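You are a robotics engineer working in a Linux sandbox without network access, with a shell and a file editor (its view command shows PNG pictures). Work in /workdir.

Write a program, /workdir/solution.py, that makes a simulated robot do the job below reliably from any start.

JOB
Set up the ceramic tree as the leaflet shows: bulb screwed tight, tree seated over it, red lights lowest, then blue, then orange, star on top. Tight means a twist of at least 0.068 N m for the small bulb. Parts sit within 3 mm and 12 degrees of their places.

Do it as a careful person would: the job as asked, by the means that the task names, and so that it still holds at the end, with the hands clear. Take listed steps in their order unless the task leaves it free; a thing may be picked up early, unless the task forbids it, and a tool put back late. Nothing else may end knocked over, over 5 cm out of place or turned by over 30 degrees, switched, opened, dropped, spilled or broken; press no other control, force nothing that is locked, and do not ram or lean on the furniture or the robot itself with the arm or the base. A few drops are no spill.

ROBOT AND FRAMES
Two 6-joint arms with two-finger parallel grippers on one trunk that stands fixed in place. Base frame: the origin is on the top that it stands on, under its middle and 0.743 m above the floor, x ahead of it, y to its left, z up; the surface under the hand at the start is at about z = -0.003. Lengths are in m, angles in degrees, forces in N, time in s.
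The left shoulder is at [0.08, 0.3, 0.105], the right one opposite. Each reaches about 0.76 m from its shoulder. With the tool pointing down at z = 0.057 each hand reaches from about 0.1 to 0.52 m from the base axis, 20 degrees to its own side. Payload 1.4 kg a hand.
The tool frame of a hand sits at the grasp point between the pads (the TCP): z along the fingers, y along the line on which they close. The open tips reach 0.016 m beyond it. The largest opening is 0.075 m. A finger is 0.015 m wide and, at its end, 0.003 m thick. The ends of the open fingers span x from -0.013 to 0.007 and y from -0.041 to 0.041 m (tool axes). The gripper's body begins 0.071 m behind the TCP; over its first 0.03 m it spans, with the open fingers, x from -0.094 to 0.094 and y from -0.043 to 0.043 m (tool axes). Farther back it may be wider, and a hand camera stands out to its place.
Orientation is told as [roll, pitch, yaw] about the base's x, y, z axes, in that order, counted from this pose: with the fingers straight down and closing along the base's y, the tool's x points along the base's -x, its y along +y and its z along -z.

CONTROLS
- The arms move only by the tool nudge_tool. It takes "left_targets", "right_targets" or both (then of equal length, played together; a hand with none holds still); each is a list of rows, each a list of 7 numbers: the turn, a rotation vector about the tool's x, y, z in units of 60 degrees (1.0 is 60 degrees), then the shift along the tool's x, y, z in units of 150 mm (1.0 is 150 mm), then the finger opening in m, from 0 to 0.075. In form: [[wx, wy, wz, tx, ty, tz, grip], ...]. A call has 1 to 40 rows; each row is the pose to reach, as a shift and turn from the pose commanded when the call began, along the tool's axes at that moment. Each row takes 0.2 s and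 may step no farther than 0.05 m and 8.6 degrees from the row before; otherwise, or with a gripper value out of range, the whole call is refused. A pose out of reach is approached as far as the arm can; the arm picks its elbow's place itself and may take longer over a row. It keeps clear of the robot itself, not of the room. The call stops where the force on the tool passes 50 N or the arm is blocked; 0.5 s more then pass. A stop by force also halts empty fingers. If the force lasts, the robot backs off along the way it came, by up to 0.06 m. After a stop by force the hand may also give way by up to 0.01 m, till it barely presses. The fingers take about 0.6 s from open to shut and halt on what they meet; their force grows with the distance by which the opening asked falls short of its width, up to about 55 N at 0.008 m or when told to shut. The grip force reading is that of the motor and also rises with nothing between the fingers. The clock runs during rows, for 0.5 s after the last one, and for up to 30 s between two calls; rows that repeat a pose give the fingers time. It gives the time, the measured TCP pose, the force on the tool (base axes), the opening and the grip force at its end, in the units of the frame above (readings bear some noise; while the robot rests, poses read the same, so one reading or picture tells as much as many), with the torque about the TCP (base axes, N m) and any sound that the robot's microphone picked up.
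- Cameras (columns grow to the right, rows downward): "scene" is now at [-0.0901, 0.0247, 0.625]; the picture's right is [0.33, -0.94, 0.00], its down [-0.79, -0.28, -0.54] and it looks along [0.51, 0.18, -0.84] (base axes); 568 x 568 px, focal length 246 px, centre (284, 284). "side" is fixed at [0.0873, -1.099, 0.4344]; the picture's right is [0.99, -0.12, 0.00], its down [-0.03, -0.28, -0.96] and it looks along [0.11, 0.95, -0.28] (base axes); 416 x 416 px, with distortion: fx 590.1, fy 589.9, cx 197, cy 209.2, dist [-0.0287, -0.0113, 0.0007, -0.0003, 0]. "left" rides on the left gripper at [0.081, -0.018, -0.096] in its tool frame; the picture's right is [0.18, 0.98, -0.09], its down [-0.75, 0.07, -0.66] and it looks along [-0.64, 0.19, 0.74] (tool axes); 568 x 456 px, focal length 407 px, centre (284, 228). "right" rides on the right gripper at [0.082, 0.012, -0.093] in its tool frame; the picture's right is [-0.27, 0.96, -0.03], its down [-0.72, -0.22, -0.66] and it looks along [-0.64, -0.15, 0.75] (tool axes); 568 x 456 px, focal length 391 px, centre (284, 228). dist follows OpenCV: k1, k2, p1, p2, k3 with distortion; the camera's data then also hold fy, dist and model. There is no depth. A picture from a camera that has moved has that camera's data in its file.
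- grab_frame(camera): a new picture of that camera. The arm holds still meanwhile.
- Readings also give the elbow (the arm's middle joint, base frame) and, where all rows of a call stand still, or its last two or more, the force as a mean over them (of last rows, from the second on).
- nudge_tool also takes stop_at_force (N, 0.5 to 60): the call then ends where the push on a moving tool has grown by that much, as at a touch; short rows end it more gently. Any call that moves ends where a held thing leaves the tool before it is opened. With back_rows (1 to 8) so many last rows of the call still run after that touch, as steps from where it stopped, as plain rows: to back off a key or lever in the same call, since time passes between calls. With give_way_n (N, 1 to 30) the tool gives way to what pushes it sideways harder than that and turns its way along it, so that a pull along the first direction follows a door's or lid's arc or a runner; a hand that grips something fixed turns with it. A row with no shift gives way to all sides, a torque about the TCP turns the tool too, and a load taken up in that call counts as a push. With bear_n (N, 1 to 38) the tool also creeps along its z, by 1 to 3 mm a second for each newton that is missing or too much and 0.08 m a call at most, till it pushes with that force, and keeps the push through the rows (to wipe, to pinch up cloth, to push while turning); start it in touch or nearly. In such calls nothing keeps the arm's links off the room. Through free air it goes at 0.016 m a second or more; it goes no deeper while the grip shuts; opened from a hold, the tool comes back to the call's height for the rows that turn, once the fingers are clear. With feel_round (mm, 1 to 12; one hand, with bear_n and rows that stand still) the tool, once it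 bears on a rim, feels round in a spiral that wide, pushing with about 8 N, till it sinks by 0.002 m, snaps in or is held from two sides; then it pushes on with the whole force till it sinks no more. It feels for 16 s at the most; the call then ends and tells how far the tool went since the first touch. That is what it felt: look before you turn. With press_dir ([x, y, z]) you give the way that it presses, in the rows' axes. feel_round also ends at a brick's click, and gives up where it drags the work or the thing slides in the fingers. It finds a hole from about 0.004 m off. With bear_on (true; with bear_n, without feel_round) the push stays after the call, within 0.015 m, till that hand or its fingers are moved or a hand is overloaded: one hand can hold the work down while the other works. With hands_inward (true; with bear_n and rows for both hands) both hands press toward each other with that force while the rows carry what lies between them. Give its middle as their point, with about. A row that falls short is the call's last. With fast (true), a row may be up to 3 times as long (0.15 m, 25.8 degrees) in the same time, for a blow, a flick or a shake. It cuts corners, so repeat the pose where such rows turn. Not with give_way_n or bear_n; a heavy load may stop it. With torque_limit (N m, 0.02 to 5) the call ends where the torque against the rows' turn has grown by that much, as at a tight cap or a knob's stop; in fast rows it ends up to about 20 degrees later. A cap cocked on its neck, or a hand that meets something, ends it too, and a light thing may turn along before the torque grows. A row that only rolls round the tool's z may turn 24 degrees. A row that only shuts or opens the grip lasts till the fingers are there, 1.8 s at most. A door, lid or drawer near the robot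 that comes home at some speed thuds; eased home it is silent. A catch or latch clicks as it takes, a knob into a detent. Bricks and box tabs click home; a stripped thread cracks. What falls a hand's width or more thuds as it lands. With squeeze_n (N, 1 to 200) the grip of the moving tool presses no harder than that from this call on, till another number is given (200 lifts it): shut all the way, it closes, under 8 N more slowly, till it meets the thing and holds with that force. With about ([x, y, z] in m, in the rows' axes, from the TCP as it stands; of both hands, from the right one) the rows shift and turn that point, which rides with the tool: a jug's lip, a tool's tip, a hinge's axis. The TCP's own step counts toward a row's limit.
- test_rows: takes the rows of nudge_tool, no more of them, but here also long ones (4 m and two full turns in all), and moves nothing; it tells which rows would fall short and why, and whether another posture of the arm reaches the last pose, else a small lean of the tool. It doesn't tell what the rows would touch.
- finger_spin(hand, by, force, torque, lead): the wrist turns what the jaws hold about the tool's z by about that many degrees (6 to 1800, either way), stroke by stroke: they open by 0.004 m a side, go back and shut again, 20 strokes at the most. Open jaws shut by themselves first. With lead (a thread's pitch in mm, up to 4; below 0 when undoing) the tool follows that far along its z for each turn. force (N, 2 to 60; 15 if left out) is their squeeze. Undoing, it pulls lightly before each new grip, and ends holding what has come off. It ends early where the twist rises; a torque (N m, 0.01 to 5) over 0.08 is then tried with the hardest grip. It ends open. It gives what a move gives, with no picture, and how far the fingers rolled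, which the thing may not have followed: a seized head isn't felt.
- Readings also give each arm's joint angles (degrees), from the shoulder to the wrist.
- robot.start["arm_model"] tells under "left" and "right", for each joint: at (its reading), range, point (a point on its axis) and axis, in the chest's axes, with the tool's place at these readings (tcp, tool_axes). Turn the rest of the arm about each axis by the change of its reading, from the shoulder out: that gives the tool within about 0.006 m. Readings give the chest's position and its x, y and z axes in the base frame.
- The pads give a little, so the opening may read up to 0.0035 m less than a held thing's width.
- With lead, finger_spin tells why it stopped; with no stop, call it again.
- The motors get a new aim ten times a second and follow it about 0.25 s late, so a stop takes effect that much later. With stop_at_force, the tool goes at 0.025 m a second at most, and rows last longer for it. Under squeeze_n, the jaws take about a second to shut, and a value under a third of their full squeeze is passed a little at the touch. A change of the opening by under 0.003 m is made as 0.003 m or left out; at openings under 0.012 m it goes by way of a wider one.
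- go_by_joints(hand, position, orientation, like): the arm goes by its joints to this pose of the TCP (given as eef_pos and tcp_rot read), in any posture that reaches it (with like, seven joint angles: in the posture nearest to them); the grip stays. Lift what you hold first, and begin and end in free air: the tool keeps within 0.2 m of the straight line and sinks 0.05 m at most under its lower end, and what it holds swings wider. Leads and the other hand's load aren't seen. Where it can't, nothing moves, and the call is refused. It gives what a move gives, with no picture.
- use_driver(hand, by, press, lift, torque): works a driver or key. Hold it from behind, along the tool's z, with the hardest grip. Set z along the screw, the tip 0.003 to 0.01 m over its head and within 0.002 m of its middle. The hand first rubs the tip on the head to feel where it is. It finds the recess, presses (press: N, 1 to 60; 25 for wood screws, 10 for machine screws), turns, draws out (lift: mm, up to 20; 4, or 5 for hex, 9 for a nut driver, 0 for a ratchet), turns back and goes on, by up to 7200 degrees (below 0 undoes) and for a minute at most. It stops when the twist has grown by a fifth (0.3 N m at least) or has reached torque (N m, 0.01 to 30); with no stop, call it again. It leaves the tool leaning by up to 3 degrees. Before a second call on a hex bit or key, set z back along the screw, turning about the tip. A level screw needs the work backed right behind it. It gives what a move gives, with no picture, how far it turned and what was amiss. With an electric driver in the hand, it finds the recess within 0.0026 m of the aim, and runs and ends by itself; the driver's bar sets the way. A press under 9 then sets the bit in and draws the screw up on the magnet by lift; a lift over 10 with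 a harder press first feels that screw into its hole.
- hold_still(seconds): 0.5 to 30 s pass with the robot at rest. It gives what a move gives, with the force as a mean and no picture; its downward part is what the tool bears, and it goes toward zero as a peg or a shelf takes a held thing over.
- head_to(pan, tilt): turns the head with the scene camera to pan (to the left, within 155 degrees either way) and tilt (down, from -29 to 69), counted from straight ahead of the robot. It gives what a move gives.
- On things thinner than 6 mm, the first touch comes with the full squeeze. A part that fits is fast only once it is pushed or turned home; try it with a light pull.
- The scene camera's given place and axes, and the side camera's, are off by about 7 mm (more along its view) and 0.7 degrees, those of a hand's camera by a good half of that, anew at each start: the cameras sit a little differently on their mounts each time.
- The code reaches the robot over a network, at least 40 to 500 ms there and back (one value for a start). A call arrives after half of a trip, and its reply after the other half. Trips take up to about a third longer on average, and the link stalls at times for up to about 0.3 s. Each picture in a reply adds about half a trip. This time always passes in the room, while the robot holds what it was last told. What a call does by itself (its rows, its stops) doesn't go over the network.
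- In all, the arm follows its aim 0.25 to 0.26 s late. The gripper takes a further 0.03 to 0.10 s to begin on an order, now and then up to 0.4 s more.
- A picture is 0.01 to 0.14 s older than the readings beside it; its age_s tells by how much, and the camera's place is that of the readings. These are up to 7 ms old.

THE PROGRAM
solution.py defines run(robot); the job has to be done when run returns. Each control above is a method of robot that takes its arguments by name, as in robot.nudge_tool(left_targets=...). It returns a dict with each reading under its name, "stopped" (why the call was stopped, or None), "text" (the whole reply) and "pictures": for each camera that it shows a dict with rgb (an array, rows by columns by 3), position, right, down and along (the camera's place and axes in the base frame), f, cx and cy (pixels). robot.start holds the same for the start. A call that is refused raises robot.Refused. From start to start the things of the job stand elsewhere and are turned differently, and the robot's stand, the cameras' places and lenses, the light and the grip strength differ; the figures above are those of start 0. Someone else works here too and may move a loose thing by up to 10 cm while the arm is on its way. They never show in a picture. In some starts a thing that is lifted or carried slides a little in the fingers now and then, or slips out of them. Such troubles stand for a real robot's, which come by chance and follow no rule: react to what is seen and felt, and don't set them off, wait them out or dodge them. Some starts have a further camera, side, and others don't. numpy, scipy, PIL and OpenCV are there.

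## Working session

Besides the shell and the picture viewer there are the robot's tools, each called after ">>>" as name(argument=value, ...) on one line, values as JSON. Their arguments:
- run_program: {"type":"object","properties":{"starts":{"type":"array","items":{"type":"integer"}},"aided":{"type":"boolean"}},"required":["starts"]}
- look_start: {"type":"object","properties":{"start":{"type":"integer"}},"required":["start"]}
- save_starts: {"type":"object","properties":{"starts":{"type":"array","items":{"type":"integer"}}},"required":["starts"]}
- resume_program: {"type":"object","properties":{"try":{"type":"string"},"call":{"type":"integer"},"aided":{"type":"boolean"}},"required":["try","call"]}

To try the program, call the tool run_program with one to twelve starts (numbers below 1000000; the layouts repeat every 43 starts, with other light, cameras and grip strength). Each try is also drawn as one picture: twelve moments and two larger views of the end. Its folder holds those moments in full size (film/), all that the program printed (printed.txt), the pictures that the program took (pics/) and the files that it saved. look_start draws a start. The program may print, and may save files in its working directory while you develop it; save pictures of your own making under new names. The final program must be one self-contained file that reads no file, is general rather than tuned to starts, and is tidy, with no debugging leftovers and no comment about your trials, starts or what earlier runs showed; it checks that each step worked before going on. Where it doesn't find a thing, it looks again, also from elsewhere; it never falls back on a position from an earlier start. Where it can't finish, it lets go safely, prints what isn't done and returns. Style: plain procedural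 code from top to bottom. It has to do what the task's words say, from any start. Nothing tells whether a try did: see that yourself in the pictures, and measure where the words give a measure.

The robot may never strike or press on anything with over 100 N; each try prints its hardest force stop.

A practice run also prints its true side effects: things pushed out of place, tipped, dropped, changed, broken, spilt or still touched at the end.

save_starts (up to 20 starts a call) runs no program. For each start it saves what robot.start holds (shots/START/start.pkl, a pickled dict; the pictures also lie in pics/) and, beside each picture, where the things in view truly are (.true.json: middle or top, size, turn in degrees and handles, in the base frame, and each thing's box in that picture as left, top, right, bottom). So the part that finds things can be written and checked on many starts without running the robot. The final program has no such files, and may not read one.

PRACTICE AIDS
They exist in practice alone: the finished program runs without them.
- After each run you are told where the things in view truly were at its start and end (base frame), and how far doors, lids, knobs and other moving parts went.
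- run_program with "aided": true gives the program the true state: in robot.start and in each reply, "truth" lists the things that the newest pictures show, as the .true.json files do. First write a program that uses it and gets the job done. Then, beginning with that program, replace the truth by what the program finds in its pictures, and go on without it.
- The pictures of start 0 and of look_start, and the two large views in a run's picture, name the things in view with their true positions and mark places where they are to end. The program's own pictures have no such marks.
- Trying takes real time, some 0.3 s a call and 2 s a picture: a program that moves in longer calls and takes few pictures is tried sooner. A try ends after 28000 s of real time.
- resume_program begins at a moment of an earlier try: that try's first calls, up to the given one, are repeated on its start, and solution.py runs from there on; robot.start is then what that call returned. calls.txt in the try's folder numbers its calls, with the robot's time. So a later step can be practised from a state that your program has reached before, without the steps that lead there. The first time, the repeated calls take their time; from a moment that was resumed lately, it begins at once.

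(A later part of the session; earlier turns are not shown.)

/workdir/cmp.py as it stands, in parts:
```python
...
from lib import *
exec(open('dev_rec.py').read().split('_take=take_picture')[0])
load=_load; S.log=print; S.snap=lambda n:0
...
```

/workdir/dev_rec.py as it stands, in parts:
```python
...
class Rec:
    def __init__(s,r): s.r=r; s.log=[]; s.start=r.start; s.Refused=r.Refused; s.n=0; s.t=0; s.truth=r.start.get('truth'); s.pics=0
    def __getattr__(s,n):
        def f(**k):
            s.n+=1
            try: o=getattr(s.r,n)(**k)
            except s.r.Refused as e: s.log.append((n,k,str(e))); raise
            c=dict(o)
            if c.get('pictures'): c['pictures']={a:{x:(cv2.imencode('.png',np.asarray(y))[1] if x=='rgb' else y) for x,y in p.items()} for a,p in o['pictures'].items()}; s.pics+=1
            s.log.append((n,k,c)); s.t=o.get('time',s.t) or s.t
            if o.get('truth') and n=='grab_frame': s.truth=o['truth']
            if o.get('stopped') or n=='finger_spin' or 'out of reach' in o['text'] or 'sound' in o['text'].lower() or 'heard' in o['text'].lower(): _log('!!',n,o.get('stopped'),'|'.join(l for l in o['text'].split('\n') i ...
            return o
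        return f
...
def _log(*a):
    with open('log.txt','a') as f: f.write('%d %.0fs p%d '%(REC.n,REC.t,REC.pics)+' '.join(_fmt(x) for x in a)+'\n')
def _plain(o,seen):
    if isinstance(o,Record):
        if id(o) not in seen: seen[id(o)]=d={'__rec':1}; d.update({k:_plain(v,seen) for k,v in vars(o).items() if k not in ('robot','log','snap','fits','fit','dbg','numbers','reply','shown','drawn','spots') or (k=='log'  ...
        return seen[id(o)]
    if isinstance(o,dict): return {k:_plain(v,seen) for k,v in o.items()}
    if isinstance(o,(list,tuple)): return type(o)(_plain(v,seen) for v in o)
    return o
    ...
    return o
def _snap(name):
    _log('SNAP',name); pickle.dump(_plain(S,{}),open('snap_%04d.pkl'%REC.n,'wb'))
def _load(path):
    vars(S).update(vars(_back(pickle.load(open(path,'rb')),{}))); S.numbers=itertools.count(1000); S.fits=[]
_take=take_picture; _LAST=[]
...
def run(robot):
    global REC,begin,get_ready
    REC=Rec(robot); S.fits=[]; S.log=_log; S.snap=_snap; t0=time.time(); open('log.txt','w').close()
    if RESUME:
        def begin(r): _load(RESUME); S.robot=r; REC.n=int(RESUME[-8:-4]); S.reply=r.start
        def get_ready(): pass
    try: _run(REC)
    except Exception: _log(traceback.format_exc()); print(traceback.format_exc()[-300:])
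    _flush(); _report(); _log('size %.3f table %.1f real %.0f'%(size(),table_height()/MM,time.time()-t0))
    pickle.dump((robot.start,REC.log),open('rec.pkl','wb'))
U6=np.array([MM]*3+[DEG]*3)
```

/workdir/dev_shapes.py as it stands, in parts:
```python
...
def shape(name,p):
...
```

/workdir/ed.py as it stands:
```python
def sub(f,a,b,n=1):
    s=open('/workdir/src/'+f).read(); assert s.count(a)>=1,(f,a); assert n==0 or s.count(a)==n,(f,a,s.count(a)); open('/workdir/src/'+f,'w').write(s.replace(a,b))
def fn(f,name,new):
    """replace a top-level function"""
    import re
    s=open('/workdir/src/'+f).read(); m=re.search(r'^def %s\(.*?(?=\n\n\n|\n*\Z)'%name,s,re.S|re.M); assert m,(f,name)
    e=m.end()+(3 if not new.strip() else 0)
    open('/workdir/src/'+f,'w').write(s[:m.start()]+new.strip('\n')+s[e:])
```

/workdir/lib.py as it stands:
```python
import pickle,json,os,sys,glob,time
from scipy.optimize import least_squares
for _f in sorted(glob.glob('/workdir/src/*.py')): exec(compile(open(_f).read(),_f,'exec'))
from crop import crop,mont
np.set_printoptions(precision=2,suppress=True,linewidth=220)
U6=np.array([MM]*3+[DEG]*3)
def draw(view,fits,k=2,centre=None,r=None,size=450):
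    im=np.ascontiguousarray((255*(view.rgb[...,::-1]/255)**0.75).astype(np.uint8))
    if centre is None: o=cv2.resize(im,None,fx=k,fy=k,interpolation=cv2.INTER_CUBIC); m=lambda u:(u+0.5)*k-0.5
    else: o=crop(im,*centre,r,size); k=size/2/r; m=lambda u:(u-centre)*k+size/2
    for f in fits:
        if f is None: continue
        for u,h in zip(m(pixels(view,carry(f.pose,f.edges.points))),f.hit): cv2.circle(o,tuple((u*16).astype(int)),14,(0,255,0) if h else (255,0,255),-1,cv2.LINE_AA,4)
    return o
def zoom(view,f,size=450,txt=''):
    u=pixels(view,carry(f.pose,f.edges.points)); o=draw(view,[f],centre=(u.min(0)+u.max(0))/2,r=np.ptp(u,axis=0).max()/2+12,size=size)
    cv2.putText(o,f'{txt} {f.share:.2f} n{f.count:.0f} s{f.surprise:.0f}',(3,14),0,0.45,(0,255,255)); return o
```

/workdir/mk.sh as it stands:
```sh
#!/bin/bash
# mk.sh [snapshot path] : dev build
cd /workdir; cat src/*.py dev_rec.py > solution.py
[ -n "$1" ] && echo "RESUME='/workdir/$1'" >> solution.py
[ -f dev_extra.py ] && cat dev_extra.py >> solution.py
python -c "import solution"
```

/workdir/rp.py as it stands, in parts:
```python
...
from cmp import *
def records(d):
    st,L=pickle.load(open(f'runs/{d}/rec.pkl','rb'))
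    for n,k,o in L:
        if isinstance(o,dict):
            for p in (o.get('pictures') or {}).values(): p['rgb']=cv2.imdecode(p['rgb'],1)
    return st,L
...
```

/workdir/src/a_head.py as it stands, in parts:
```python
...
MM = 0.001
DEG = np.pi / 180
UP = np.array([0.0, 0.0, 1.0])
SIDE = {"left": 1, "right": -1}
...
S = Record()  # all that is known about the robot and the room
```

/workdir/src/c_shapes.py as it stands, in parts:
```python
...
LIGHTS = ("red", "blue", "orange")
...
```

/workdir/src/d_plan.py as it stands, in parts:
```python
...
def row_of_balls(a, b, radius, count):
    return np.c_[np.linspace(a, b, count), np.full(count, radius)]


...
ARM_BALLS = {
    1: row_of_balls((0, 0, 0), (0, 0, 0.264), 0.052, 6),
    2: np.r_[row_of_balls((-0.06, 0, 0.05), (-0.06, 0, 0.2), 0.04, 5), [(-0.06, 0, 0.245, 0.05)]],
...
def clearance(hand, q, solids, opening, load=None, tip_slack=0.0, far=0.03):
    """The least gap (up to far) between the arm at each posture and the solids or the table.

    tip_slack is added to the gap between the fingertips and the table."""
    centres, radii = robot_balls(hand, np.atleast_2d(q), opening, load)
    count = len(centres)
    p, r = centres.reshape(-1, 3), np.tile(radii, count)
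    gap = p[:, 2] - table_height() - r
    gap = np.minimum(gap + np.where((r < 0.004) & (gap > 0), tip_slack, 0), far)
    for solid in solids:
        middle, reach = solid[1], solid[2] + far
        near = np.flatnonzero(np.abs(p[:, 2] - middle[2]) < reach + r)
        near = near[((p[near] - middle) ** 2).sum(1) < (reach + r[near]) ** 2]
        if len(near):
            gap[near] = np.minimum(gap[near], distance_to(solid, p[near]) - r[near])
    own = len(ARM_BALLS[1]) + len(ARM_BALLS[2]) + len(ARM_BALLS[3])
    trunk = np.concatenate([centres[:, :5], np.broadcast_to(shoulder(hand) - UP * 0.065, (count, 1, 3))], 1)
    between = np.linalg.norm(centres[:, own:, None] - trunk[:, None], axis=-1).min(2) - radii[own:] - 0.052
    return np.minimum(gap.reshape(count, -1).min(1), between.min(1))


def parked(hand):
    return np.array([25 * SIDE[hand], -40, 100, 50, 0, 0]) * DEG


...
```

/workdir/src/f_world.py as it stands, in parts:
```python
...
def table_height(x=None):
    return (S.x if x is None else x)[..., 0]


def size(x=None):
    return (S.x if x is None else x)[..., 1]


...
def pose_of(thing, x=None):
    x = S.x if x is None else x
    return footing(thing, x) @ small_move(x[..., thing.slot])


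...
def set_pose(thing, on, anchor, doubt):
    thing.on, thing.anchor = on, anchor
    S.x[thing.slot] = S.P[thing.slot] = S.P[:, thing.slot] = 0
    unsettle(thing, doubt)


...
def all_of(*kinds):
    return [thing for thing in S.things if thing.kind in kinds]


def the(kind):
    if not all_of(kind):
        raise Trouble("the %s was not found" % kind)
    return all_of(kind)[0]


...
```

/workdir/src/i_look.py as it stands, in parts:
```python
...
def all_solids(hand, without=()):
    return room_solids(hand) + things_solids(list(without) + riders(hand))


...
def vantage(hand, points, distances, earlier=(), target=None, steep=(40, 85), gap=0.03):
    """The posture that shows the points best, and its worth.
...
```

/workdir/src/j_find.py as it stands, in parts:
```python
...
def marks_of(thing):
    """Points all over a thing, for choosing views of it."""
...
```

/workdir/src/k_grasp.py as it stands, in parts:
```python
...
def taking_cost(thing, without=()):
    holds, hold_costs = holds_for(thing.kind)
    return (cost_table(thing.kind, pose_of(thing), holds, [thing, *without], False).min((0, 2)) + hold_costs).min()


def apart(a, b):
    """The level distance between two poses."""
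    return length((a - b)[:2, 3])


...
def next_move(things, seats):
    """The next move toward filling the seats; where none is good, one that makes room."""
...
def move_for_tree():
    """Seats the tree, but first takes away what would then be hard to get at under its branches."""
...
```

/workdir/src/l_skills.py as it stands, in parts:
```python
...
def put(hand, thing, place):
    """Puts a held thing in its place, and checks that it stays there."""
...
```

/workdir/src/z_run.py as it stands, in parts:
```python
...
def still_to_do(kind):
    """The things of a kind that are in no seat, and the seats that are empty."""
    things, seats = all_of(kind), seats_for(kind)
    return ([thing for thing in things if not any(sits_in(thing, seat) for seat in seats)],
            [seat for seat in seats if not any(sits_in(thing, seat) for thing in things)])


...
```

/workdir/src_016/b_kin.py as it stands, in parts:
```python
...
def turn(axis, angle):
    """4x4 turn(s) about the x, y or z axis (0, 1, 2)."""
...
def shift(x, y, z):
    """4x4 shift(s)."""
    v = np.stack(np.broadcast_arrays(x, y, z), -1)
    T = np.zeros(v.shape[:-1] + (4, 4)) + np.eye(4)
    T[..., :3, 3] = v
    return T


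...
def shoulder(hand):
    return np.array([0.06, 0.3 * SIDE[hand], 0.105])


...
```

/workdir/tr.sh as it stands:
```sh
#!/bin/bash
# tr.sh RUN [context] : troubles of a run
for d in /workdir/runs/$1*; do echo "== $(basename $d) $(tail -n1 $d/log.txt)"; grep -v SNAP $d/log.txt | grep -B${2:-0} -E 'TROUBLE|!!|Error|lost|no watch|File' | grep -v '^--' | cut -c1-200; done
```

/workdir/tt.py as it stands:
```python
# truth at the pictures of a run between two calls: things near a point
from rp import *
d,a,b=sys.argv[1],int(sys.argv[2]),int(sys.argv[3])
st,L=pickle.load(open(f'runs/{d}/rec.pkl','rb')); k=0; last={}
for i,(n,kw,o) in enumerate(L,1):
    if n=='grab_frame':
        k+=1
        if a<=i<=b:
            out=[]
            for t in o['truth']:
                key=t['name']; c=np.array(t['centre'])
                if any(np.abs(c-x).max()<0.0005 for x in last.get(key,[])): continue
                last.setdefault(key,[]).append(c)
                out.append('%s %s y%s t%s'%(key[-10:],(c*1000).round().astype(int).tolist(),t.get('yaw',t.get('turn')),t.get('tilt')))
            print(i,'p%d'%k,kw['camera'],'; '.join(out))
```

```bash
cd /workdir && python - <<'EOF'
s=open('dev_rec.py').read()
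s=s.replace("""s.log.append((n,k,str(e))); raise""","""s.put((n,k,str(e))); raise""")
s=s.replace("""s.log.append((n,k,c)); s.t""","""s.put((n,k,c)); s.t""")
s=s.replace("""    def __getattr__(s,n):""","""    def put(s,x):
        with open('rec.bin','ab') as f: pickle.dump(x,f)
    def __getattr__(s,n):""")
s=s.replace("""    pickle.dump((robot.start,REC.log),open('rec.pkl','wb'))\n""","")
s=s.replace("""open('log.txt','w').close()""","""open('log.txt','w').close(); REC.put(robot.start)""")
s=s.replace("""def _snap(name):
    _log('SNAP',name); pickle.dump(_plain(S,{}),open('snap_%04d.pkl'%REC.n,'wb'))""","""def _snap(name):
    _log('SNAP',name); d=_plain(S,{})
    for a in d['arm'].values(): a['view']={**a['view'],'rgb':np.zeros(a['view']['rgb'].shape[:2]+(0,)),'log':None}
    pickle.dump(d,open('snap_%04d.pkl'%REC.n,'wb'))""")
s=s.replace("""            if o.get('truth') and n=='grab_frame': s.truth=o['truth']
""","""            if o.get('truth') and n=='grab_frame': s.truth=o['truth']
""")
s=s.replace("real %.0f'%(size(),table_height()/MM,time.time()-t0))","real %.0f cpu %.0f'%(size(),table_height()/MM,time.time()-t0,time.process_time()))")
open('dev_rec.py','w').write(s)
s=open('rp.py').read()
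s=s.replace("""def records(d):
    st,L=pickle.load(open(f'runs/{d}/rec.pkl','rb'))
""","""def raw(d):
    if os.path.exists(f'runs/{d}/rec.pkl'): return pickle.load(open(f'runs/{d}/rec.pkl','rb'))
    f=open(f'runs/{d}/rec.bin','rb'); L=[]
    try:
        while 1: L.append(pickle.load(f))
    except (EOFError,pickle.UnpicklingError): return L[0],L[1:]
def records(d):
    st,L=raw(d)
""")
open('rp.py','w').write(s)
s=open('tt.py').read().replace("pickle.load(open(f'runs/{d}/rec.pkl','rb'))","raw(d)"); open('tt.py','w').write(s)
EOF
./mk.sh; python - <<'EOF'
from cmp import *
def patch():
    for t in S.things: t.checked=True
load(sorted(glob.glob('runs/016_start4/snap*'))[-1]); patch()
t0=time.time(); m=next_move(*still_to_do('red')); print(m.cost,m.hand,m.to.name,time.time()-t0)
load('runs/016_start26/snap_0193.pkl'); patch()
t0=time.time(); print([(t.number,round(apart(pose_of(t),pose_of(the('base'))),2),taking_cost(t).round(1)) for t in all_of('star',*LIGHTS)]); m=move_for_tree(); print(m.thing.kind,m.thing.number,m.cost,m.hand,m.to.name,time.time()-t0)
load('runs/016_start26/snap_0249.pkl'); patch()
print([(t.number,round(apart(pose_of(t),pose_of(the('base'))),2),taking_cost(t).round(1)) for t in all_of('star',*LIGHTS)])
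st=the('star'); 
for yaw in (0,90,180,270):
    set_pose(st,None,shift(0.2,0.25,0)@turn(2,yaw*DEG)@shift(0,0,.006)@turn(0,np.pi/2),0.0)
    t0=time.time(); m=next_move(*still_to_do('star')); print(m.cost,m.hand,m.to.name,m.to.on and m.to.on.kind,time.time()-t0)
EOF
```

```text
2.3239626417149526 right ('red', 0) 0.5500330924987793
[(3, np.float64(0.23), np.float64(0.0)), (7, np.float64(0.19), np.float64(0.3)), (8, np.float64(0.21), np.float64(0.5)), (9, np.float64(0.14), np.float64(0.4)), (10, np.float64(0.32), np.float64(0.6)), (11, np.float64(0.26), np.float64(0.3)), (14, np.float64(0.15), np.float64(2.3)), (16, np.float64(0.25), np.float64(0.5)), (17, np.float64(0.29), np.float64(0.4)), (18, np.float64(0.24), np.float64(0.4)), (19, np.float64(0.33), np.float64(0.5)), (21, np.float64(0.12), np.float64(0.5)), (22, np.float64(0.19), np.float64(1.1))]
orange 21 0.5553713503865833 right None 9.316640853881836
[(3, np.float64(0.23), np.float64(0.0)), (7, np.float64(0.19), np.float64(0.4)), (8, np.float64(0.21), np.float64(0.5)), (9, np.float64(0.14), np.float64(0.5)), (10, np.float64(0.32), np.float64(0.7)), (11, np.float64(0.26), np.float64(0.3)), (14, np.float64(0.14), np.float64(2.4)), (16, np.float64(0.25), np.float64(0.5)), (17, np.float64(0.29), np.float64(0.4)), (18, np.float64(0.24), np.float64(0.4)), (19, np.float64(0.33), np.float64(0.6)), (21, np.float64(0.12), np.float64(3.0)), (22, np.float64(0.19), np.float64(1.4))]
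9.418314352769496 left None None 1.5928072929382324
3.3662541294869497 left ('star', 0) tree 0.08509111404418945
3.366254963382367 left ('star', 0) tree 0.0932161808013916
14.223167354824916 left None None 1.626432180404663
```

>>> run_program(starts=[0,4,12,13,28,44,46,48], aided=true)

```text
start 0: the program ran to its end; ended at 15 s after 13 calls; force stops 0; side effects: none; picture: runs/017_start0/film.png
truly, at the start (base frame, m): tree base middle [0.239, 0.14, 0.02], turned -154.0 degrees; ceramic tree middle [0.225, 0.35, 0.095], turned 28.0 degrees; peg light middle [0.24, -0.165, 0.023], turned -95.0 degrees; peg light middle [0.282, -0.119, 0.023], turned 138.0 degrees; peg light middle [0.409, -0.08, 0.018], turned -46.0 degrees; peg light middle [0.364, -0.218, 0.004], turned -178.0 degrees; peg light middle [0.301, -0.232, 0.004], turned 156.0 degrees; peg light middle [0.271, 0.036, 0.004], turned -178.0 degrees; peg light middle [0.265, -0.241, 0.004], turned 1.0 degrees; peg light middle [0.186, 0.048, 0.004], turned 169.0 degrees; peg light middle [0.232, -0.033, 0.023], turned -171.0 degrees; peg light middle [0.279, -0.074, 0.023], turned -20.0 degrees; peg light middle [0.417, -0.176, 0.018], turned 147.0 degrees; peg light middle [0.326, -0.116, 0.023], turned 163.0 degrees; star middle [0.379, -0.113, 0.035], turned 98.0 degrees; small bulb middle [0.374, -0.025, 0.03], turned 132.0 degrees
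truly, at the end (base frame, m): tree base middle [0.239, 0.14, 0.02], turned -154.0 degrees; ceramic tree middle [0.225, 0.35, 0.095], turned 28.0 degrees; peg light middle [0.24, -0.165, 0.023], turned -95.0 degrees; peg light middle [0.282, -0.119, 0.023], turned 138.0 degrees; peg light middle [0.409, -0.08, 0.018], turned -46.0 degrees; peg light middle [0.364, -0.218, 0.004], turned -178.0 degrees; peg light middle [0.301, -0.232, 0.004], turned 156.0 degrees; peg light middle [0.271, 0.036, 0.004], turned -178.0 degrees; peg light middle [0.265, -0.241, 0.004], turned 1.0 degrees; peg light middle [0.186, 0.048, 0.004], turned 169.0 degrees; peg light middle [0.232, -0.033, 0.023], turned -171.0 degrees; peg light middle [0.279, -0.074, 0.023], turned -20.0 degrees; peg light middle [0.417, -0.176, 0.018], turned 147.0 degrees; peg light middle [0.326, -0.116, 0.023], turned 163.0 degrees; star middle [0.379, -0.113, 0.035], turned 98.0 degrees; small bulb middle [0.374, -0.025, 0.03], turned 132.0 degrees
Mishap: no place to look from
Mishap: no place to look from
Mishap: no place to look from
Mishap: no place to look from
Mishap: no place to look from
Mishap: no place to look from
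Mishap: no place to look from
Not done: 1 x bulb not in place, 1 x tree not in place, 4 x red not in place, 4 x blue not in place, 4 x orange not in place, 1 x star not in place, bulb not tight

start 4: the program ran to its end; ended at 16 s after 13 calls; force stops 0; side effects: none; picture: runs/017_start4/film.png
truly, at the start (base frame, m): tree base middle [0.29, 0.067, 0.017], turned 16.0 degrees; ceramic tree middle [0.325, 0.265, 0.085], turned 172.0 degrees; peg light middle [0.184, -0.099, 0.02], turned 83.0 degrees; peg light middle [0.214, -0.184, 0.02], turned 83.0 degrees; peg light middle [0.259, -0.149, 0.02], turned 83.0 degrees; peg light middle [0.145, -0.248, 0.015], turned 61.0 degrees; peg light middle [0.179, -0.139, 0.02], turned 83.0 degrees; peg light middle [0.221, -0.26, 0.015], turned 18.0 degrees; peg light middle [0.147, -0.081, 0.015], turned -132.0 degrees; peg light middle [0.174, -0.179, 0.02], turned 83.0 degrees; peg light middle [0.181, -0.259, 0.015], turned 113.0 degrees; peg light middle [0.219, -0.144, 0.02], turned 83.0 degrees; peg light middle [0.348, -0.129, 0.015], turned -175.0 degrees; peg light middle [0.254, -0.189, 0.02], turned 83.0 degrees; star middle [0.302, -0.194, 0.031], turned -97.0 degrees; small bulb middle [0.312, -0.115, 0.026], turned 83.0 degrees
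truly, at the end (base frame, m): tree base middle [0.29, 0.067, 0.017], turned 16.0 degrees; ceramic tree middle [0.325, 0.265, 0.085], turned 172.0 degrees; peg light middle [0.184, -0.099, 0.02], turned 83.0 degrees; peg light middle [0.214, -0.184, 0.02], turned 83.0 degrees; peg light middle [0.259, -0.149, 0.02], turned 83.0 degrees; peg light middle [0.145, -0.248, 0.015], turned 61.0 degrees; peg light middle [0.179, -0.139, 0.02], turned 83.0 degrees; peg light middle [0.221, -0.26, 0.015], turned 18.0 degrees; peg light middle [0.147, -0.081, 0.015], turned -132.0 degrees; peg light middle [0.174, -0.179, 0.02], turned 83.0 degrees; peg light middle [0.181, -0.259, 0.015], turned 113.0 degrees; peg light middle [0.219, -0.144, 0.02], turned 83.0 degrees; peg light middle [0.348, -0.129, 0.015], turned -175.0 degrees; peg light middle [0.254, -0.189, 0.02], turned 83.0 degrees; star middle [0.302, -0.194, 0.031], turned -97.0 degrees; small bulb middle [0.312, -0.115, 0.026], turned 83.0 degrees
Mishap: no place to look from
Mishap: no place to look from
Mishap: no place to look from
Mishap: no place to look from
Mishap: no place to look from
Mishap: no place to look from
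Mishap: no place to look from
Not done: 1 x bulb not in place, 1 x tree not in place, 4 x red not in place, 4 x blue not in place, 4 x orange not in place, 1 x star not in place, bulb not tight

start 12: the program ran to its end; ended at 15 s after 13 calls; force stops 0; side effects: none; picture: runs/017_start12/film.png
truly, at the start (base frame, m): tree base middle [0.358, 0.168, 0.013], turned -91.0 degrees; ceramic tree middle [0.377, 0.382, 0.085], turned 48.0 degrees; peg light middle [0.236, -0.058, 0.016], turned 135.0 degrees; peg light middle [0.353, -0.204, -0.002], turned 157.0 degrees; peg light middle [0.207, -0.126, 0.011], turned -73.0 degrees; peg light middle [0.339, 0.003, 0.016], turned 107.0 degrees; peg light middle [0.295, -0.185, -0.002], turned -15.0 degrees; peg light middle [0.391, -0.008, 0.014], turned 57.0 degrees; peg light middle [0.307, -0.119, 0.016], turned 101.0 degrees; peg light middle [0.299, 0.013, 0.016], turned 148.0 degrees; peg light middle [0.379, -0.168, 0.011], turned -109.0 degrees; peg light middle [0.267, -0.109, 0.016], turned 7.0 degrees; peg light middle [0.223, 0.058, 0.011], turned -48.0 degrees; star middle [0.367, -0.091, 0.028], turned 76.0 degrees; small bulb middle [0.417, 0.021, 0.003], turned -63.0 degrees; peg board middle [0.303, -0.053, 0.0], turned -104.0 degrees
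truly, at the end (base frame, m): tree base middle [0.358, 0.168, 0.013], turned -91.0 degrees; ceramic tree middle [0.377, 0.382, 0.085], turned 48.0 degrees; peg light middle [0.236, -0.058, 0.016], turned 135.0 degrees; peg light middle [0.353, -0.204, -0.002], turned 157.0 degrees; peg light middle [0.207, -0.126, 0.011], turned -73.0 degrees; peg light middle [0.339, 0.003, 0.016], turned 107.0 degrees; peg light middle [0.295, -0.185, -0.002], turned -15.0 degrees; peg light middle [0.391, -0.008, 0.014], turned 57.0 degrees; peg light middle [0.307, -0.119, 0.016], turned 101.0 degrees; peg light middle [0.299, 0.013, 0.016], turned 148.0 degrees; peg light middle [0.379, -0.168, 0.011], turned -109.0 degrees; peg light middle [0.267, -0.109, 0.016], turned 7.0 degrees; peg light middle [0.223, 0.058, 0.011], turned -48.0 degrees; star middle [0.367, -0.091, 0.028], turned 76.0 degrees; small bulb middle [0.417, 0.021, 0.003], turned -63.0 degrees
Mishap: no place to look from
Mishap: no place to look from
Mishap: no place to look from
Mishap: no place to look from
Mishap: no place to look from
Mishap: no place to look from
Mishap: no place to look from
Not done: 1 x bulb not in place, 1 x tree not in place, 4 x red not in place, 4 x blue not in place, 4 x orange not in place, 1 x star not in place, bulb not tight

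start 13: the program ran to its end; ended at 16 s after 13 calls; force stops 0; side effects: none; picture: runs/017_start13/film.png
truly, at the start (base frame, m): tree base middle [0.368, 0.068, 0.014], turned -175.0 degrees; ceramic tree middle [0.278, 0.275, 0.084], turned 92.0 degrees; peg light middle [0.261, -0.012, 0.012], turned 50.0 degrees; peg light middle [0.277, -0.052, 0.017], turned 89.0 degrees; peg light middle [0.377, -0.226, 0.012], turned -170.0 degrees; peg light middle [0.311, -0.218, 0.012], turned 116.0 degrees; peg light middle [0.304, -0.139, 0.017], turned -66.0 degrees; peg light middle [0.264, -0.133, 0.017], turned -41.0 degrees; peg light middle [0.298, -0.18, 0.017], turned 176.0 degrees; peg light middle [0.317, -0.058, 0.017], turned 20.0 degrees; peg light middle [0.197, -0.2, 0.012], turned -37.0 degrees; peg light middle [0.225, -0.01, 0.012], turned -120.0 degrees; peg light middle [0.223, -0.126, 0.017], turned -117.0 degrees; peg light middle [0.23, -0.086, 0.017], turned -13.0 degrees; star middle [0.354, -0.147, 0.028], turned -90.0 degrees; small bulb middle [0.399, -0.07, 0.003], turned 132.0 degrees
truly, at the end (base frame, m): tree base middle [0.368, 0.068, 0.014], turned -175.0 degrees; ceramic tree middle [0.278, 0.275, 0.084], turned 92.0 degrees; peg light middle [0.261, -0.012, 0.012], turned 50.0 degrees; peg light middle [0.277, -0.052, 0.017], turned 89.0 degrees; peg light middle [0.311, -0.218, 0.012], turned 116.0 degrees; peg light middle [0.304, -0.139, 0.017], turned -66.0 degrees; peg light middle [0.264, -0.133, 0.017], turned -41.0 degrees; peg light middle [0.298, -0.18, 0.017], turned 176.0 degrees; peg light middle [0.317, -0.058, 0.017], turned 20.0 degrees; peg light middle [0.197, -0.2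, 0.012], turned -37.0 degrees; peg light middle [0.225, -0.01, 0.012], turned -120.0 degrees; peg light middle [0.223, -0.126, 0.017], turned -117.0 degrees; peg light middle [0.23, -0.086, 0.017], turned -13.0 degrees; star middle [0.354, -0.147, 0.028], turned -90.0 degrees; small bulb middle [0.399, -0.07, 0.003], turned 132.0 degrees
Mishap: no place to look from
Mishap: no place to look from
Mishap: no place to look from
Mishap: no place to look from
Mishap: no place to look from
Mishap: no place to look from
Mishap: no place to look from
Not done: 1 x bulb not in place, 1 x tree not in place, 4 x red not in place, 4 x blue not in place, 4 x orange not in place, 1 x star not in place, bulb not tight

start 28: the program ran to its end; ended at 16 s after 13 calls; force stops 0; side effects: none; picture: runs/017_start28/film.png
truly, at the start (base frame, m): tree base middle [0.244, 0.214, 0.02], turned 162.0 degrees; ceramic tree middle [0.311, 0.396, 0.098], turned 86.0 degrees; peg light middle [0.215, 0.07, 0.023], turned -118.0 degrees; peg light middle [0.437, -0.002, 0.004], turned 93.0 degrees; peg light middle [0.317, 0.153, 0.004], turned -173.0 degrees; peg light middle [0.261, 0.073, 0.023], turned -23.0 degrees; peg light middle [0.266, -0.145, 0.004], turned -2.0 degrees; peg light middle [0.269, -0.063, 0.023], turned 74.0 degrees; peg light middle [0.13, 0.073, 0.004], turned -85.0 degrees; peg light middle [0.312, -0.015, 0.023], turned -103.0 degrees; peg light middle [0.288, -0.188, 0.004], turned -157.0 degrees; peg light middle [0.277, 0.127, 0.004], turned -174.0 degrees; peg light middle [0.358, 0.161, 0.004], turned -167.0 degrees; peg light middle [0.221, -0.02, 0.023], turned -16.0 degrees; star middle [0.367, -0.011, 0.036],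 turned 23.0 degrees; small bulb middle [0.203, -0.362, 0.008], turned 17.0 degrees
truly, at the end (base frame, m): tree base middle [0.244, 0.214, 0.02], turned 162.0 degrees; ceramic tree middle [0.311, 0.396, 0.098], turned 86.0 degrees; peg light middle [0.215, 0.07, 0.023], turned -118.0 degrees; peg light middle [0.437, -0.002, 0.004], turned 93.0 degrees; peg light middle [0.317, 0.153, 0.004], turned -173.0 degrees; peg light middle [0.261, 0.073, 0.023], turned -23.0 degrees; peg light middle [0.266, -0.145, 0.004], turned -2.0 degrees; peg light middle [0.269, -0.063, 0.023], turned 74.0 degrees; peg light middle [0.13, 0.073, 0.004], turned -85.0 degrees; peg light middle [0.312, -0.015, 0.023], turned -103.0 degrees; peg light middle [0.288, -0.188, 0.004], turned -157.0 degrees; peg light middle [0.277, 0.127, 0.004], turned -174.0 degrees; peg light middle [0.358, 0.161, 0.004], turned -167.0 degrees; peg light middle [0.221, -0.02, 0.023], turned -16.0 degrees; star middle [0.367, -0.011, 0.036], turned 23.0 degrees; small bulb middle [0.203, -0.362, 0.008], turned 17.0 degrees
Mishap: no place to look from
Mishap: no place to look from
Mishap: no place to look from
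Mishap: no place to look from
Mishap: no place to look from
Mishap: no place to look from
Mishap: no place to look from
Not done: 1 x bulb not in place, 1 x tree not in place, 4 x red not in place, 4 x blue not in place, 4 x orange not in place, 1 x star not in place, bulb not tight

start 44: the program ran to its end; ended at 15 s after 13 calls; force stops 0; side effects: none; picture: runs/017_start44/film.png
truly, at the start (base frame, m): tree base middle [0.301, 0.197, 0.013], turned 24.0 degrees; ceramic tree middle [0.214, 0.405, 0.081], turned 19.0 degrees; peg light middle [0.401, 0.048, 0.011], turned 60.0 degrees; peg light middle [0.422, -0.114, 0.011], turned 80.0 degrees; peg light middle [0.392, -0.119, 0.011], turned 48.0 degrees; peg light middle [0.304, -0.141, 0.011], turned -146.0 degrees; peg light middle [0.191, 0.006, 0.011], turned 124.0 degrees; peg light middle [0.412, -0.003, 0.011], turned 10.0 degrees; peg light middle [0.348, 0.062, 0.011], turned 21.0 degrees; peg light middle [0.268, -0.115, 0.015], turned 86.0 degrees; peg light middle [0.259, -0.076, 0.015], turned 146.0 degrees; peg light middle [0.345, -0.136, 0.011], turned -103.0 degrees; peg light middle [0.225, 0.034, 0.011], turned -13.0 degrees; peg light middle [0.423, -0.046, 0.011], turned 44.0 degrees; star middle [0.386, -0.048, 0.027], turned 146.0 degrees; small bulb middle [0.288, 0.051, 0.002], turned -29.0 degrees
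truly, at the end (base frame, m): tree base middle [0.301, 0.197, 0.013], turned 24.0 degrees; ceramic tree middle [0.214, 0.405, 0.081], turned 19.0 degrees; peg light middle [0.401, 0.048, 0.011], turned 60.0 degrees; peg light middle [0.422, -0.114, 0.011], turned 80.0 degrees; peg light middle [0.392, -0.119, 0.011], turned 48.0 degrees; peg light middle [0.304, -0.141, 0.011], turned -146.0 degrees; peg light middle [0.191, 0.006, 0.011], turned 124.0 degrees; peg light middle [0.412, -0.003, 0.011], turned 10.0 degrees; peg light middle [0.348, 0.062, 0.011], turned 21.0 degrees; peg light middle [0.268, -0.115, 0.015], turned 86.0 degrees; peg light middle [0.259, -0.076, 0.015], turned 146.0 degrees; peg light middle [0.345, -0.136, 0.011], turned -103.0 degrees; peg light middle [0.225, 0.034, 0.011], turned -13.0 degrees; peg light middle [0.423, -0.046, 0.011], turned 44.0 degrees; star middle [0.386, -0.048, 0.027], turned 146.0 degrees; small bulb middle [0.288, 0.051, 0.002], turned -29.0 degrees
Mishap: no place to look from
Mishap: no place to look from
Mishap: no place to look from
Mishap: no place to look from
Mishap: no place to look from
Mishap: no place to look from
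Mishap: no place to look from
Not done: 1 x bulb not in place, 1 x tree not in place, 4 x red not in place, 4 x blue not in place, 4 x orange not in place, 1 x star not in place, bulb not tight

start 46: the program ran to its end; ended at 14 s after 13 calls; force stops 0; side effects: none; picture: runs/017_start46/film.png
truly, at the start (base frame, m): tree base middle [0.299, 0.109, 0.019], turned -125.0 degrees; ceramic tree middle [0.428, 0.326, 0.089], turned 156.0 degrees; peg light middle [0.165, -0.219, 0.018], turned -167.0 degrees; peg light middle [0.22, -0.237, 0.018], turned -175.0 degrees; peg light middle [0.252, -0.02, 0.005], turned 149.0 degrees; peg light middle [0.23, 0.0, 0.005], turned 152.0 degrees; peg light middle [0.054, -0.15, 0.018], turned -142.0 degrees; peg light middle [0.193, -0.048, 0.022], turned 19.0 degrees; peg light middle [0.165, -0.175, 0.022], turned 173.0 degrees; peg light middle [0.253, -0.194, 0.018], turned 39.0 degrees; peg light middle [0.095, -0.132, 0.022], turned 50.0 degrees; peg light middle [0.172, -0.084, 0.022], turned -169.0 degrees; peg light middle [0.106, -0.181, 0.018], turned -152.0 degrees; star middle [0.229, -0.165, 0.034], turned 59.0 degrees; small bulb middle [0.271, -0.095, 0.029], turned 34.0 degrees; conditioner bottle middle [0.612, 0.276, 0.101], turned 29.0 degrees
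truly, at the end (base frame, m): tree base middle [0.299, 0.109, 0.019], turned -125.0 degrees; ceramic tree middle [0.428, 0.326, 0.089], turned 156.0 degrees; peg light middle [0.165, -0.219, 0.018], turned -167.0 degrees; peg light middle [0.22, -0.237, 0.018], turned -175.0 degrees; peg light middle [0.252, -0.02, 0.005], turned 149.0 degrees; peg light middle [0.23, 0.0, 0.005], turned 152.0 degrees; peg light middle [0.054, -0.15, 0.018], turned -142.0 degrees; peg light middle [0.193, -0.048, 0.022], turned 19.0 degrees; peg light middle [0.165, -0.175, 0.022], turned 173.0 degrees; peg light middle [0.253, -0.194, 0.018], turned 39.0 degrees; peg light middle [0.095, -0.132, 0.022], turned 50.0 degrees; peg light middle [0.172, -0.084, 0.022], turned -169.0 degrees; peg light middle [0.106, -0.181, 0.018], turned -152.0 degrees; star middle [0.229, -0.165, 0.034], turned 59.0 degrees; small bulb middle [0.271, -0.095, 0.029], turned 34.0 degrees; conditioner bottle middle [0.612, 0.276, 0.101], turned 29.0 degrees
Mishap: no place to look from
Mishap: no place to look from
Mishap: no place to look from
Mishap: no place to look from
Mishap: no place to look from
Mishap: no place to look from
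Mishap: no place to look from
Not done: 1 x bulb not in place, 1 x tree not in place, 4 x red not in place, 4 x blue not in place, 4 x orange not in place, 1 x star not in place, bulb not tight

start 48: the program ran to its end; ended at 16 s after 13 calls; force stops 0; side effects: none; picture: runs/017_start48/film.png
truly, at the start (base frame, m): tree base middle [0.298, 0.104, 0.021], turned 35.0 degrees; ceramic tree middle [0.23, 0.386, 0.095], turned -27.0 degrees; peg light middle [0.267, -0.095, 0.024], turned 72.0 degrees; peg light middle [0.346, -0.232, 0.005], turned -172.0 degrees; peg light middle [0.18, -0.025, 0.005], turned 110.0 degrees; peg light middle [0.447, -0.223, 0.005], turned 6.0 degrees; peg light middle [0.261, -0.051, 0.024], turned -176.0 degrees; peg light middle [0.291, 0.014, 0.005], turned -166.0 degrees; peg light middle [0.36, -0.126, 0.024], turned 155.0 degrees; peg light middle [0.273, -0.138, 0.024], turned 112.0 degrees; peg light middle [0.334, 0.007, 0.018], turned 48.0 degrees; peg light middle [0.311, -0.089, 0.024], turned 43.0 degrees; peg light middle [0.407, -0.231, 0.005], turned 9.0 degrees; peg light middle [0.366, -0.17, 0.024], turned 179.0 degrees; star middle [0.413, -0.119, 0.036], turned -23.0 degrees; small bulb middle [0.401, -0.032, 0.031], turned -129.0 degrees
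truly, at the end (base frame, m): tree base middle [0.298, 0.104, 0.021], turned 35.0 degrees; ceramic tree middle [0.23, 0.386, 0.095], turned -27.0 degrees; peg light middle [0.267, -0.095, 0.024], turned 72.0 degrees; peg light middle [0.346, -0.232, 0.005], turned -172.0 degrees; peg light middle [0.18, -0.025, 0.005], turned 110.0 degrees; peg light middle [0.447, -0.223, 0.005], turned 6.0 degrees; peg light middle [0.261, -0.051, 0.024], turned -176.0 degrees; peg light middle [0.291, 0.014, 0.005], turned -166.0 degrees; peg light middle [0.36, -0.126, 0.024], turned 155.0 degrees; peg light middle [0.273, -0.138, 0.024], turned 112.0 degrees; peg light middle [0.334, 0.007, 0.018], turned 48.0 degrees; peg light middle [0.311, -0.089, 0.024], turned 43.0 degrees; peg light middle [0.407, -0.231, 0.005], turned 9.0 degrees; peg light middle [0.366, -0.17, 0.024], turned 179.0 degrees; star middle [0.413, -0.119, 0.036], turned -23.0 degrees; small bulb middle [0.401, -0.032, 0.031], turned -129.0 degrees
Mishap: no place to look from
Mishap: no place to look from
Mishap: no place to look from
Mishap: no place to look from
Mishap: no place to look from
Mishap: no place to look from
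Mishap: no place to look from
Not done: 1 x bulb not in place, 1 x tree not in place, 4 x red not in place, 4 x blue not in place, 4 x orange not in place, 1 x star not in place, bulb not tight
```

```bash
cd /workdir && cat > t1.py <<'EOF'
from cmp import *
load('runs/016_start26/snap_0249.pkl')
for t in S.things: t.checked=True
print('parked gap',clearance('left',parked('left'),all_solids('left'),0.05,far=0.06))
for h in SIDE: print(vantage(h,marks_of(the('base')),(0.18,0.26),[],the('base'),gap=0.04)[1])
EOF
python t1.py; python - <<'EOF'
from ed import *
sub('d_plan.py','1: row_of_balls((0, 0, 0), (0, 0, 0.264), 0.052, 6),','1: row_of_balls((0, 0, 0.11), (0, 0, 0.264), 0.052, 4),')
sub('d_plan.py','''    trunk = np.concatenate([centres[:, :5], np.broadcast_to(shoulder(hand) - UP * 0.065, (count, 1, 3))], 1)
''','''    upper_arm = centres[:, :1] + (centres[:, 1:2] - centres[:, :1]) * np.arange(-2, 3)[:, None]
    trunk = np.concatenate([upper_arm, np.broadcast_to(shoulder(hand) - UP * 0.065, (count, 1, 3))], 1)
''')
EOF
python t1.py; ./mk.sh; cat runs/017_start46/log.txt | head -8; rm -rf runs/017*
```

```text
parked gap [0.04]
0.0
0.0
parked gap [0.06]
0.09631702454367036
0.09710662966878715
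12 14s p4 SNAP next
13 14s p5 find_big base 0.793 [284.3,106.8]
13 14s p5 find_big tree 0.578 [412.1,321.4]
13 14s p5 find_big board 0.842 [167.0,-110.6]
13 14s p5 TROUBLE no place to look from
13 14s p5 SNAP next
13 14s p5 TROUBLE no place to look from
13 14s p5 SNAP next
```

>>> run_program(starts=[0,28,46], aided=true)

```text
start 0: the program ran to its end; ended at 1874 s after 1183 calls; force stops 0; side effects: none; picture: runs/018_start0/film.png
truly, at the start (base frame, m): tree base middle [0.239, 0.14, 0.02], turned -154.0 degrees; ceramic tree middle [0.225, 0.35, 0.095], turned 28.0 degrees; peg light middle [0.24, -0.165, 0.023], turned -95.0 degrees; peg light middle [0.282, -0.119, 0.023], turned 138.0 degrees; peg light middle [0.409, -0.08, 0.018], turned -46.0 degrees; peg light middle [0.364, -0.218, 0.004], turned -178.0 degrees; peg light middle [0.301, -0.232, 0.004], turned 156.0 degrees; peg light middle [0.271, 0.036, 0.004], turned -178.0 degrees; peg light middle [0.265, -0.241, 0.004], turned 1.0 degrees; peg light middle [0.186, 0.048, 0.004], turned 169.0 degrees; peg light middle [0.232, -0.033, 0.023], turned -171.0 degrees; peg light middle [0.279, -0.074, 0.023], turned -20.0 degrees; peg light middle [0.417, -0.176, 0.018], turned 147.0 degrees; peg light middle [0.326, -0.116, 0.023], turned 163.0 degrees; star middle [0.379, -0.113, 0.035], turned 98.0 degrees; small bulb middle [0.374, -0.025, 0.03], turned 132.0 degrees
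truly, at the end (base frame, m): tree base middle [0.26, 0.108, 0.02], turned 119.0 degrees; ceramic tree middle [0.26, 0.107, 0.126], turned 30.0 degrees; peg light middle [0.28, 0.179, 0.058], turned 175.0 degrees; peg light middle [0.188, 0.127, 0.058], turned 137.0 degrees; peg light middle [0.331, 0.087, 0.058], turned -62.0 degrees; peg light middle [0.24, 0.035, 0.058], turned -55.0 degrees; peg light middle [0.289, 0.054, 0.105], turned 20.0 degrees; peg light middle [0.23, 0.159, 0.105], turned 133.0 degrees; peg light middle [0.207, 0.077, 0.105], turned 83.0 degrees; peg light middle [0.312, 0.136, 0.105], turned -5.0 degrees; peg light middle [0.302, 0.095, 0.152], turned -10.0 degrees; peg light middle [0.272, 0.149, 0.152], turned 33.0 degrees; peg light middle [0.248, 0.064, 0.152], turned -132.0 degrees; peg light middle [0.217, 0.119, 0.152], turned -108.0 degrees; star middle [0.26, 0.107, 0.245], turned 119.0 degrees; small bulb middle [0.26, 0.108, 0.057], turned 32.0 degrees
Mishap: the base is not seen where it was
Mishap: the tree does not go into its place
Mishap: the left arm was stopped on its way
The tree is set up.

start 28: the program ran to its end; ended at 647 s after 304 calls; force stops 0; side effects: none; picture: runs/018_start28/film.png
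truly, at the start (base frame, m): tree base middle [0.244, 0.214, 0.02], turned 162.0 degrees; ceramic tree middle [0.311, 0.396, 0.098], turned 86.0 degrees; peg light middle [0.215, 0.07, 0.023], turned -118.0 degrees; peg light middle [0.437, -0.002, 0.004], turned 93.0 degrees; peg light middle [0.317, 0.153, 0.004], turned -173.0 degrees; peg light middle [0.261, 0.073, 0.023], turned -23.0 degrees; peg light middle [0.266, -0.145, 0.004], turned -2.0 degrees; peg light middle [0.269, -0.063, 0.023], turned 74.0 degrees; peg light middle [0.13, 0.073, 0.004], turned -85.0 degrees; peg light middle [0.312, -0.015, 0.023], turned -103.0 degrees; peg light middle [0.288, -0.188, 0.004], turned -157.0 degrees; peg light middle [0.277, 0.127, 0.004], turned -174.0 degrees; peg light middle [0.358, 0.161, 0.004], turned -167.0 degrees; peg light middle [0.221, -0.02, 0.023], turned -16.0 degrees; star middle [0.367, -0.011, 0.036], turned 23.0 degrees; small bulb middle [0.203, -0.362, 0.008], turned 17.0 degrees
truly, at the end (base frame, m): tree base middle [0.245, 0.214, 0.02], turned 162.0 degrees; ceramic tree middle [0.311, 0.396, 0.098], turned 86.0 degrees; peg light middle [0.215, 0.07, 0.023], turned -118.0 degrees; peg light middle [0.437, -0.002, 0.004], turned 93.0 degrees; peg light middle [0.317, 0.153, 0.004], turned -173.0 degrees; peg light middle [0.261, 0.073, 0.023], turned -23.0 degrees; peg light middle [0.266, -0.145, 0.004], turned -2.0 degrees; peg light middle [0.269, -0.063, 0.023], turned 74.0 degrees; peg light middle [0.13, 0.073, 0.004], turned -85.0 degrees; peg light middle [0.312, -0.015, 0.023], turned -103.0 degrees; peg light middle [0.288, -0.188, 0.004], turned -157.0 degrees; peg light middle [0.277, 0.127, 0.004], turned -174.0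 degrees; peg light middle [0.358, 0.161, 0.004], turned -167.0 degrees; peg light middle [0.221, -0.02, 0.023], turned -16.0 degrees; star middle [0.367, -0.011, 0.036], turned 23.0 degrees; small bulb middle [0.245, 0.214, 0.067], turned -60.0 degrees
Mishap: the bulb is not seen where it was
Mishap: the bulb does not go into its place
Mishap: the bulb does not go into its place
Mishap: no free way for the left arm
Mishap: no free way for the left arm
Mishap: no free way for the left arm
Mishap: no hand has room to turn the bulb
Mishap: no hand has room to turn the bulb
Mishap: no hand has room to turn the bulb
Mishap: no hand has room to turn the bulb
Mishap: no hand has room to turn the bulb
Mishap: no hand has room to turn the bulb
Mishap: no hand has room to turn the bulb
Not done: 1 x tree not in place, 4 x red not in place, 4 x blue not in place, 4 x orange not in place, 1 x star not in place, bulb not tight

start 46: the program ran to its end; ended at 1361 s after 723 calls; force stops 0; side effects: none; picture: runs/018_start46/film.png
truly, at the start (base frame, m): tree base middle [0.299, 0.109, 0.019], turned -125.0 degrees; ceramic tree middle [0.428, 0.326, 0.089], turned 156.0 degrees; peg light middle [0.165, -0.219, 0.018], turned -167.0 degrees; peg light middle [0.22, -0.237, 0.018], turned -175.0 degrees; peg light middle [0.252, -0.02, 0.005], turned 149.0 degrees; peg light middle [0.23, 0.0, 0.005], turned 152.0 degrees; peg light middle [0.054, -0.15, 0.018], turned -142.0 degrees; peg light middle [0.193, -0.048, 0.022], turned 19.0 degrees; peg light middle [0.165, -0.175, 0.022], turned 173.0 degrees; peg light middle [0.253, -0.194, 0.018], turned 39.0 degrees; peg light middle [0.095, -0.132, 0.022], turned 50.0 degrees; peg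 light middle [0.172, -0.084, 0.022], turned -169.0 degrees; peg light middle [0.106, -0.181, 0.018], turned -152.0 degrees; star middle [0.229, -0.165, 0.034], turned 59.0 degrees; small bulb middle [0.271, -0.095, 0.029], turned 34.0 degrees; conditioner bottle middle [0.612, 0.276, 0.101], turned 29.0 degrees
truly, at the end (base frame, m): tree base middle [0.299, 0.109, 0.019], turned -125.0 degrees; ceramic tree middle [0.3, 0.108, 0.118], turned 146.0 degrees; peg light middle [0.286, 0.177, 0.055], turned -105.0 degrees; peg light middle [0.231, 0.096, 0.055], turned 53.0 degrees; peg light middle [0.312, 0.041, 0.055], turned -61.0 degrees; peg light middle [0.23, 0.0, 0.005], turned 152.0 degrees; peg light middle [0.054, -0.15, 0.018], turned -142.0 degrees; peg light middle [0.193, -0.049, 0.022], turned 19.0 degrees; peg light middle [0.165, -0.175, 0.022], turned 173.0 degrees; peg light middle [0.253, -0.194, 0.018], turned 39.0 degrees; peg light middle [0.095, -0.132, 0.022], turned 50.0 degrees; peg light middle [0.172, -0.084, 0.022], turned -169.0 degrees; peg light middle [0.106, -0.181, 0.018], turned -152.0 degrees; star middle [0.229, -0.166, 0.034], turned 59.0 degrees; small bulb middle [0.299, 0.109, 0.054], turned 65.0 degrees; conditioner bottle middle [0.612, 0.276, 0.101], turned 29.0 degrees
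Not done: 1 x red not in place, 4 x blue not in place, 4 x orange not in place, 1 x star not in place
```

```bash
cd /workdir; ls runs | tail -3; ./tr.sh 01[78] 1
```

```text
018_start0
018_start28
018_start46
== 018_start0 1183 1874s p405 size 1.058 table -4.1 real 2234 cpu 242
106 236s p35   width 21.8 23.5 force 14.4
111 245s p37 TROUBLE the base is not seen where it was
113 249s p37 put aside bulb [146.0,-34.0,36.2] 1.84
118 260s p37 lost base 0
481 776s p131   bring tree 5 [1.4,2.7,1.9] slip [-3.6,-0.8,0.4,-0.5,1.6,0.7] [0.1,0.6,-2.9] 3.7
481 776s p131 TROUBLE the tree does not go into its place
484 784s p131 put aside tree [200.7,284.1,183.9] 1.36
492 807s p131 lost tree 1
528 883s p140   width 22.6 22.1 force 43.9
533 894s p141 no watch no place to look from
884 1396s p283   width 12.9 13.1 force 16.2
890 1413s p284 !! nudge_tool stopped in row 5 (left hand): the held thing left the tool; the commanded pose is now the measured one left joints allow a turn about the tool's z of: [180.0, -70.0]|stopp
891 1414s p284 TROUBLE the left arm was stopped on its way
901 1432s p287 check_on blue 36 0 3
901 1432s p287 lost blue 36
1071 1704s p359   width 12.6 13.1 force 16.2
1074 1709s p360 no watch no place to look from
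== 018_start28 304 647s p101 size 1.090 table -3.8 real 718 cpu 150
120 366s p44   width 22.7 24.2 force 9.2
129 378s p48 TROUBLE the bulb is not seen where it was
159 423s p58   width 22.4 24.2 force 13.8
167 434s p61 !! nudge_tool None right hand out of reach, approached as far as the arm can: row 2 (row 2: the arm would meet the robot's body; short by 0.005 m and 0.0 degrees)|right joints allow a tur
169 435s p62   bring bulb 8 [0.8,1.7,-4.8] slip [0.5,-0.1,0.1,-0.4,0.3,1.0] [0.9,-1.1,0.3] 
170 437s p62 !! nudge_tool None right hand out of reach, approached as far as the arm can: row 2 (row 2: the arm would meet the robot's body; short by 0.005 m and 1.0 degrees)|right joints allow a tur
172 438s p63   bring bulb 8 [0.6,1.6,-4.7] slip [0.5,-0.0,0.1,-0.4,0.3,1.2] [-0.5,0.0,0.4] 
172 438s p63 TROUBLE the bulb does not go into its place
174 442s p63 move bulb 249 right None cost 4.82 lean -69
179 450s p65 !! nudge_tool None right hand out of reach, approached as far as the arm can: row 2 (row 2: the arm would meet the robot's body; short by 0.01 m and 0.0 degrees)|right joints allow a turn
181 450s p66   bring bulb 8 [1.0,1.6,-9.7] slip [0.5,-0.0,0.1,-0.4,0.3,1.2] [-0.6,0.4,0.1] 
182 452s p66 !! nudge_tool None right hand out of reach, approached as far as the arm can: row 2 (row 2: the arm would meet the robot's body; short by 0.007 m and 0.0 degrees)|right joints allow a tur
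184 453s p67   bring bulb 8 [0.6,1.0,-7.4] slip [0.5,-0.0,0.1,-0.4,0.3,1.2] [0.7,-0.7,0.3] 
184 453s p67 TROUBLE the bulb does not go into its place
243 545s p84   width 22.4 24.2 force 12.4
246 549s p85 no watch no place to look from
246 549s p85 TROUBLE no free way for the left arm
248 554s p85 move bulb 249 left ('bulb', 0) cost 0.000288 lean 49
248 554s p85 no watch no place to look from
248 554s p85 TROUBLE no free way for the left arm
250 559s p85 move bulb 249 left ('bulb', 0) cost 0.00028 lean 49
250 559s p85 no watch no place to look from
250 559s p85 TROUBLE no free way for the left arm
277 604s p92   width 22.7 24.2 force 13.2
280 608s p93 no watch no place to look from
303 642s p101 put bulb [0.1,-0.1,1.2,0.8,0.1,0.3]
303 642s p101 TROUBLE no hand has room to turn the bulb
303 642s p101 TROUBLE no hand has room to turn the bulb
303 642s p101 TROUBLE no hand has room to turn the bulb
303 642s p101 TROUBLE no hand has room to turn the bulb
303 642s p101 TROUBLE no hand has room to turn the bulb
303 642s p101 TROUBLE no hand has room to turn the bulb
303 642s p101 TROUBLE no hand has room to turn the bulb
== 018_start46 723 1361s p223 size 0.982 table -3.2 real 1392 cpu 138
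463 844s p133   width 11.8 12.2 force 21.3
466 848s p134 no watch no place to look from
```

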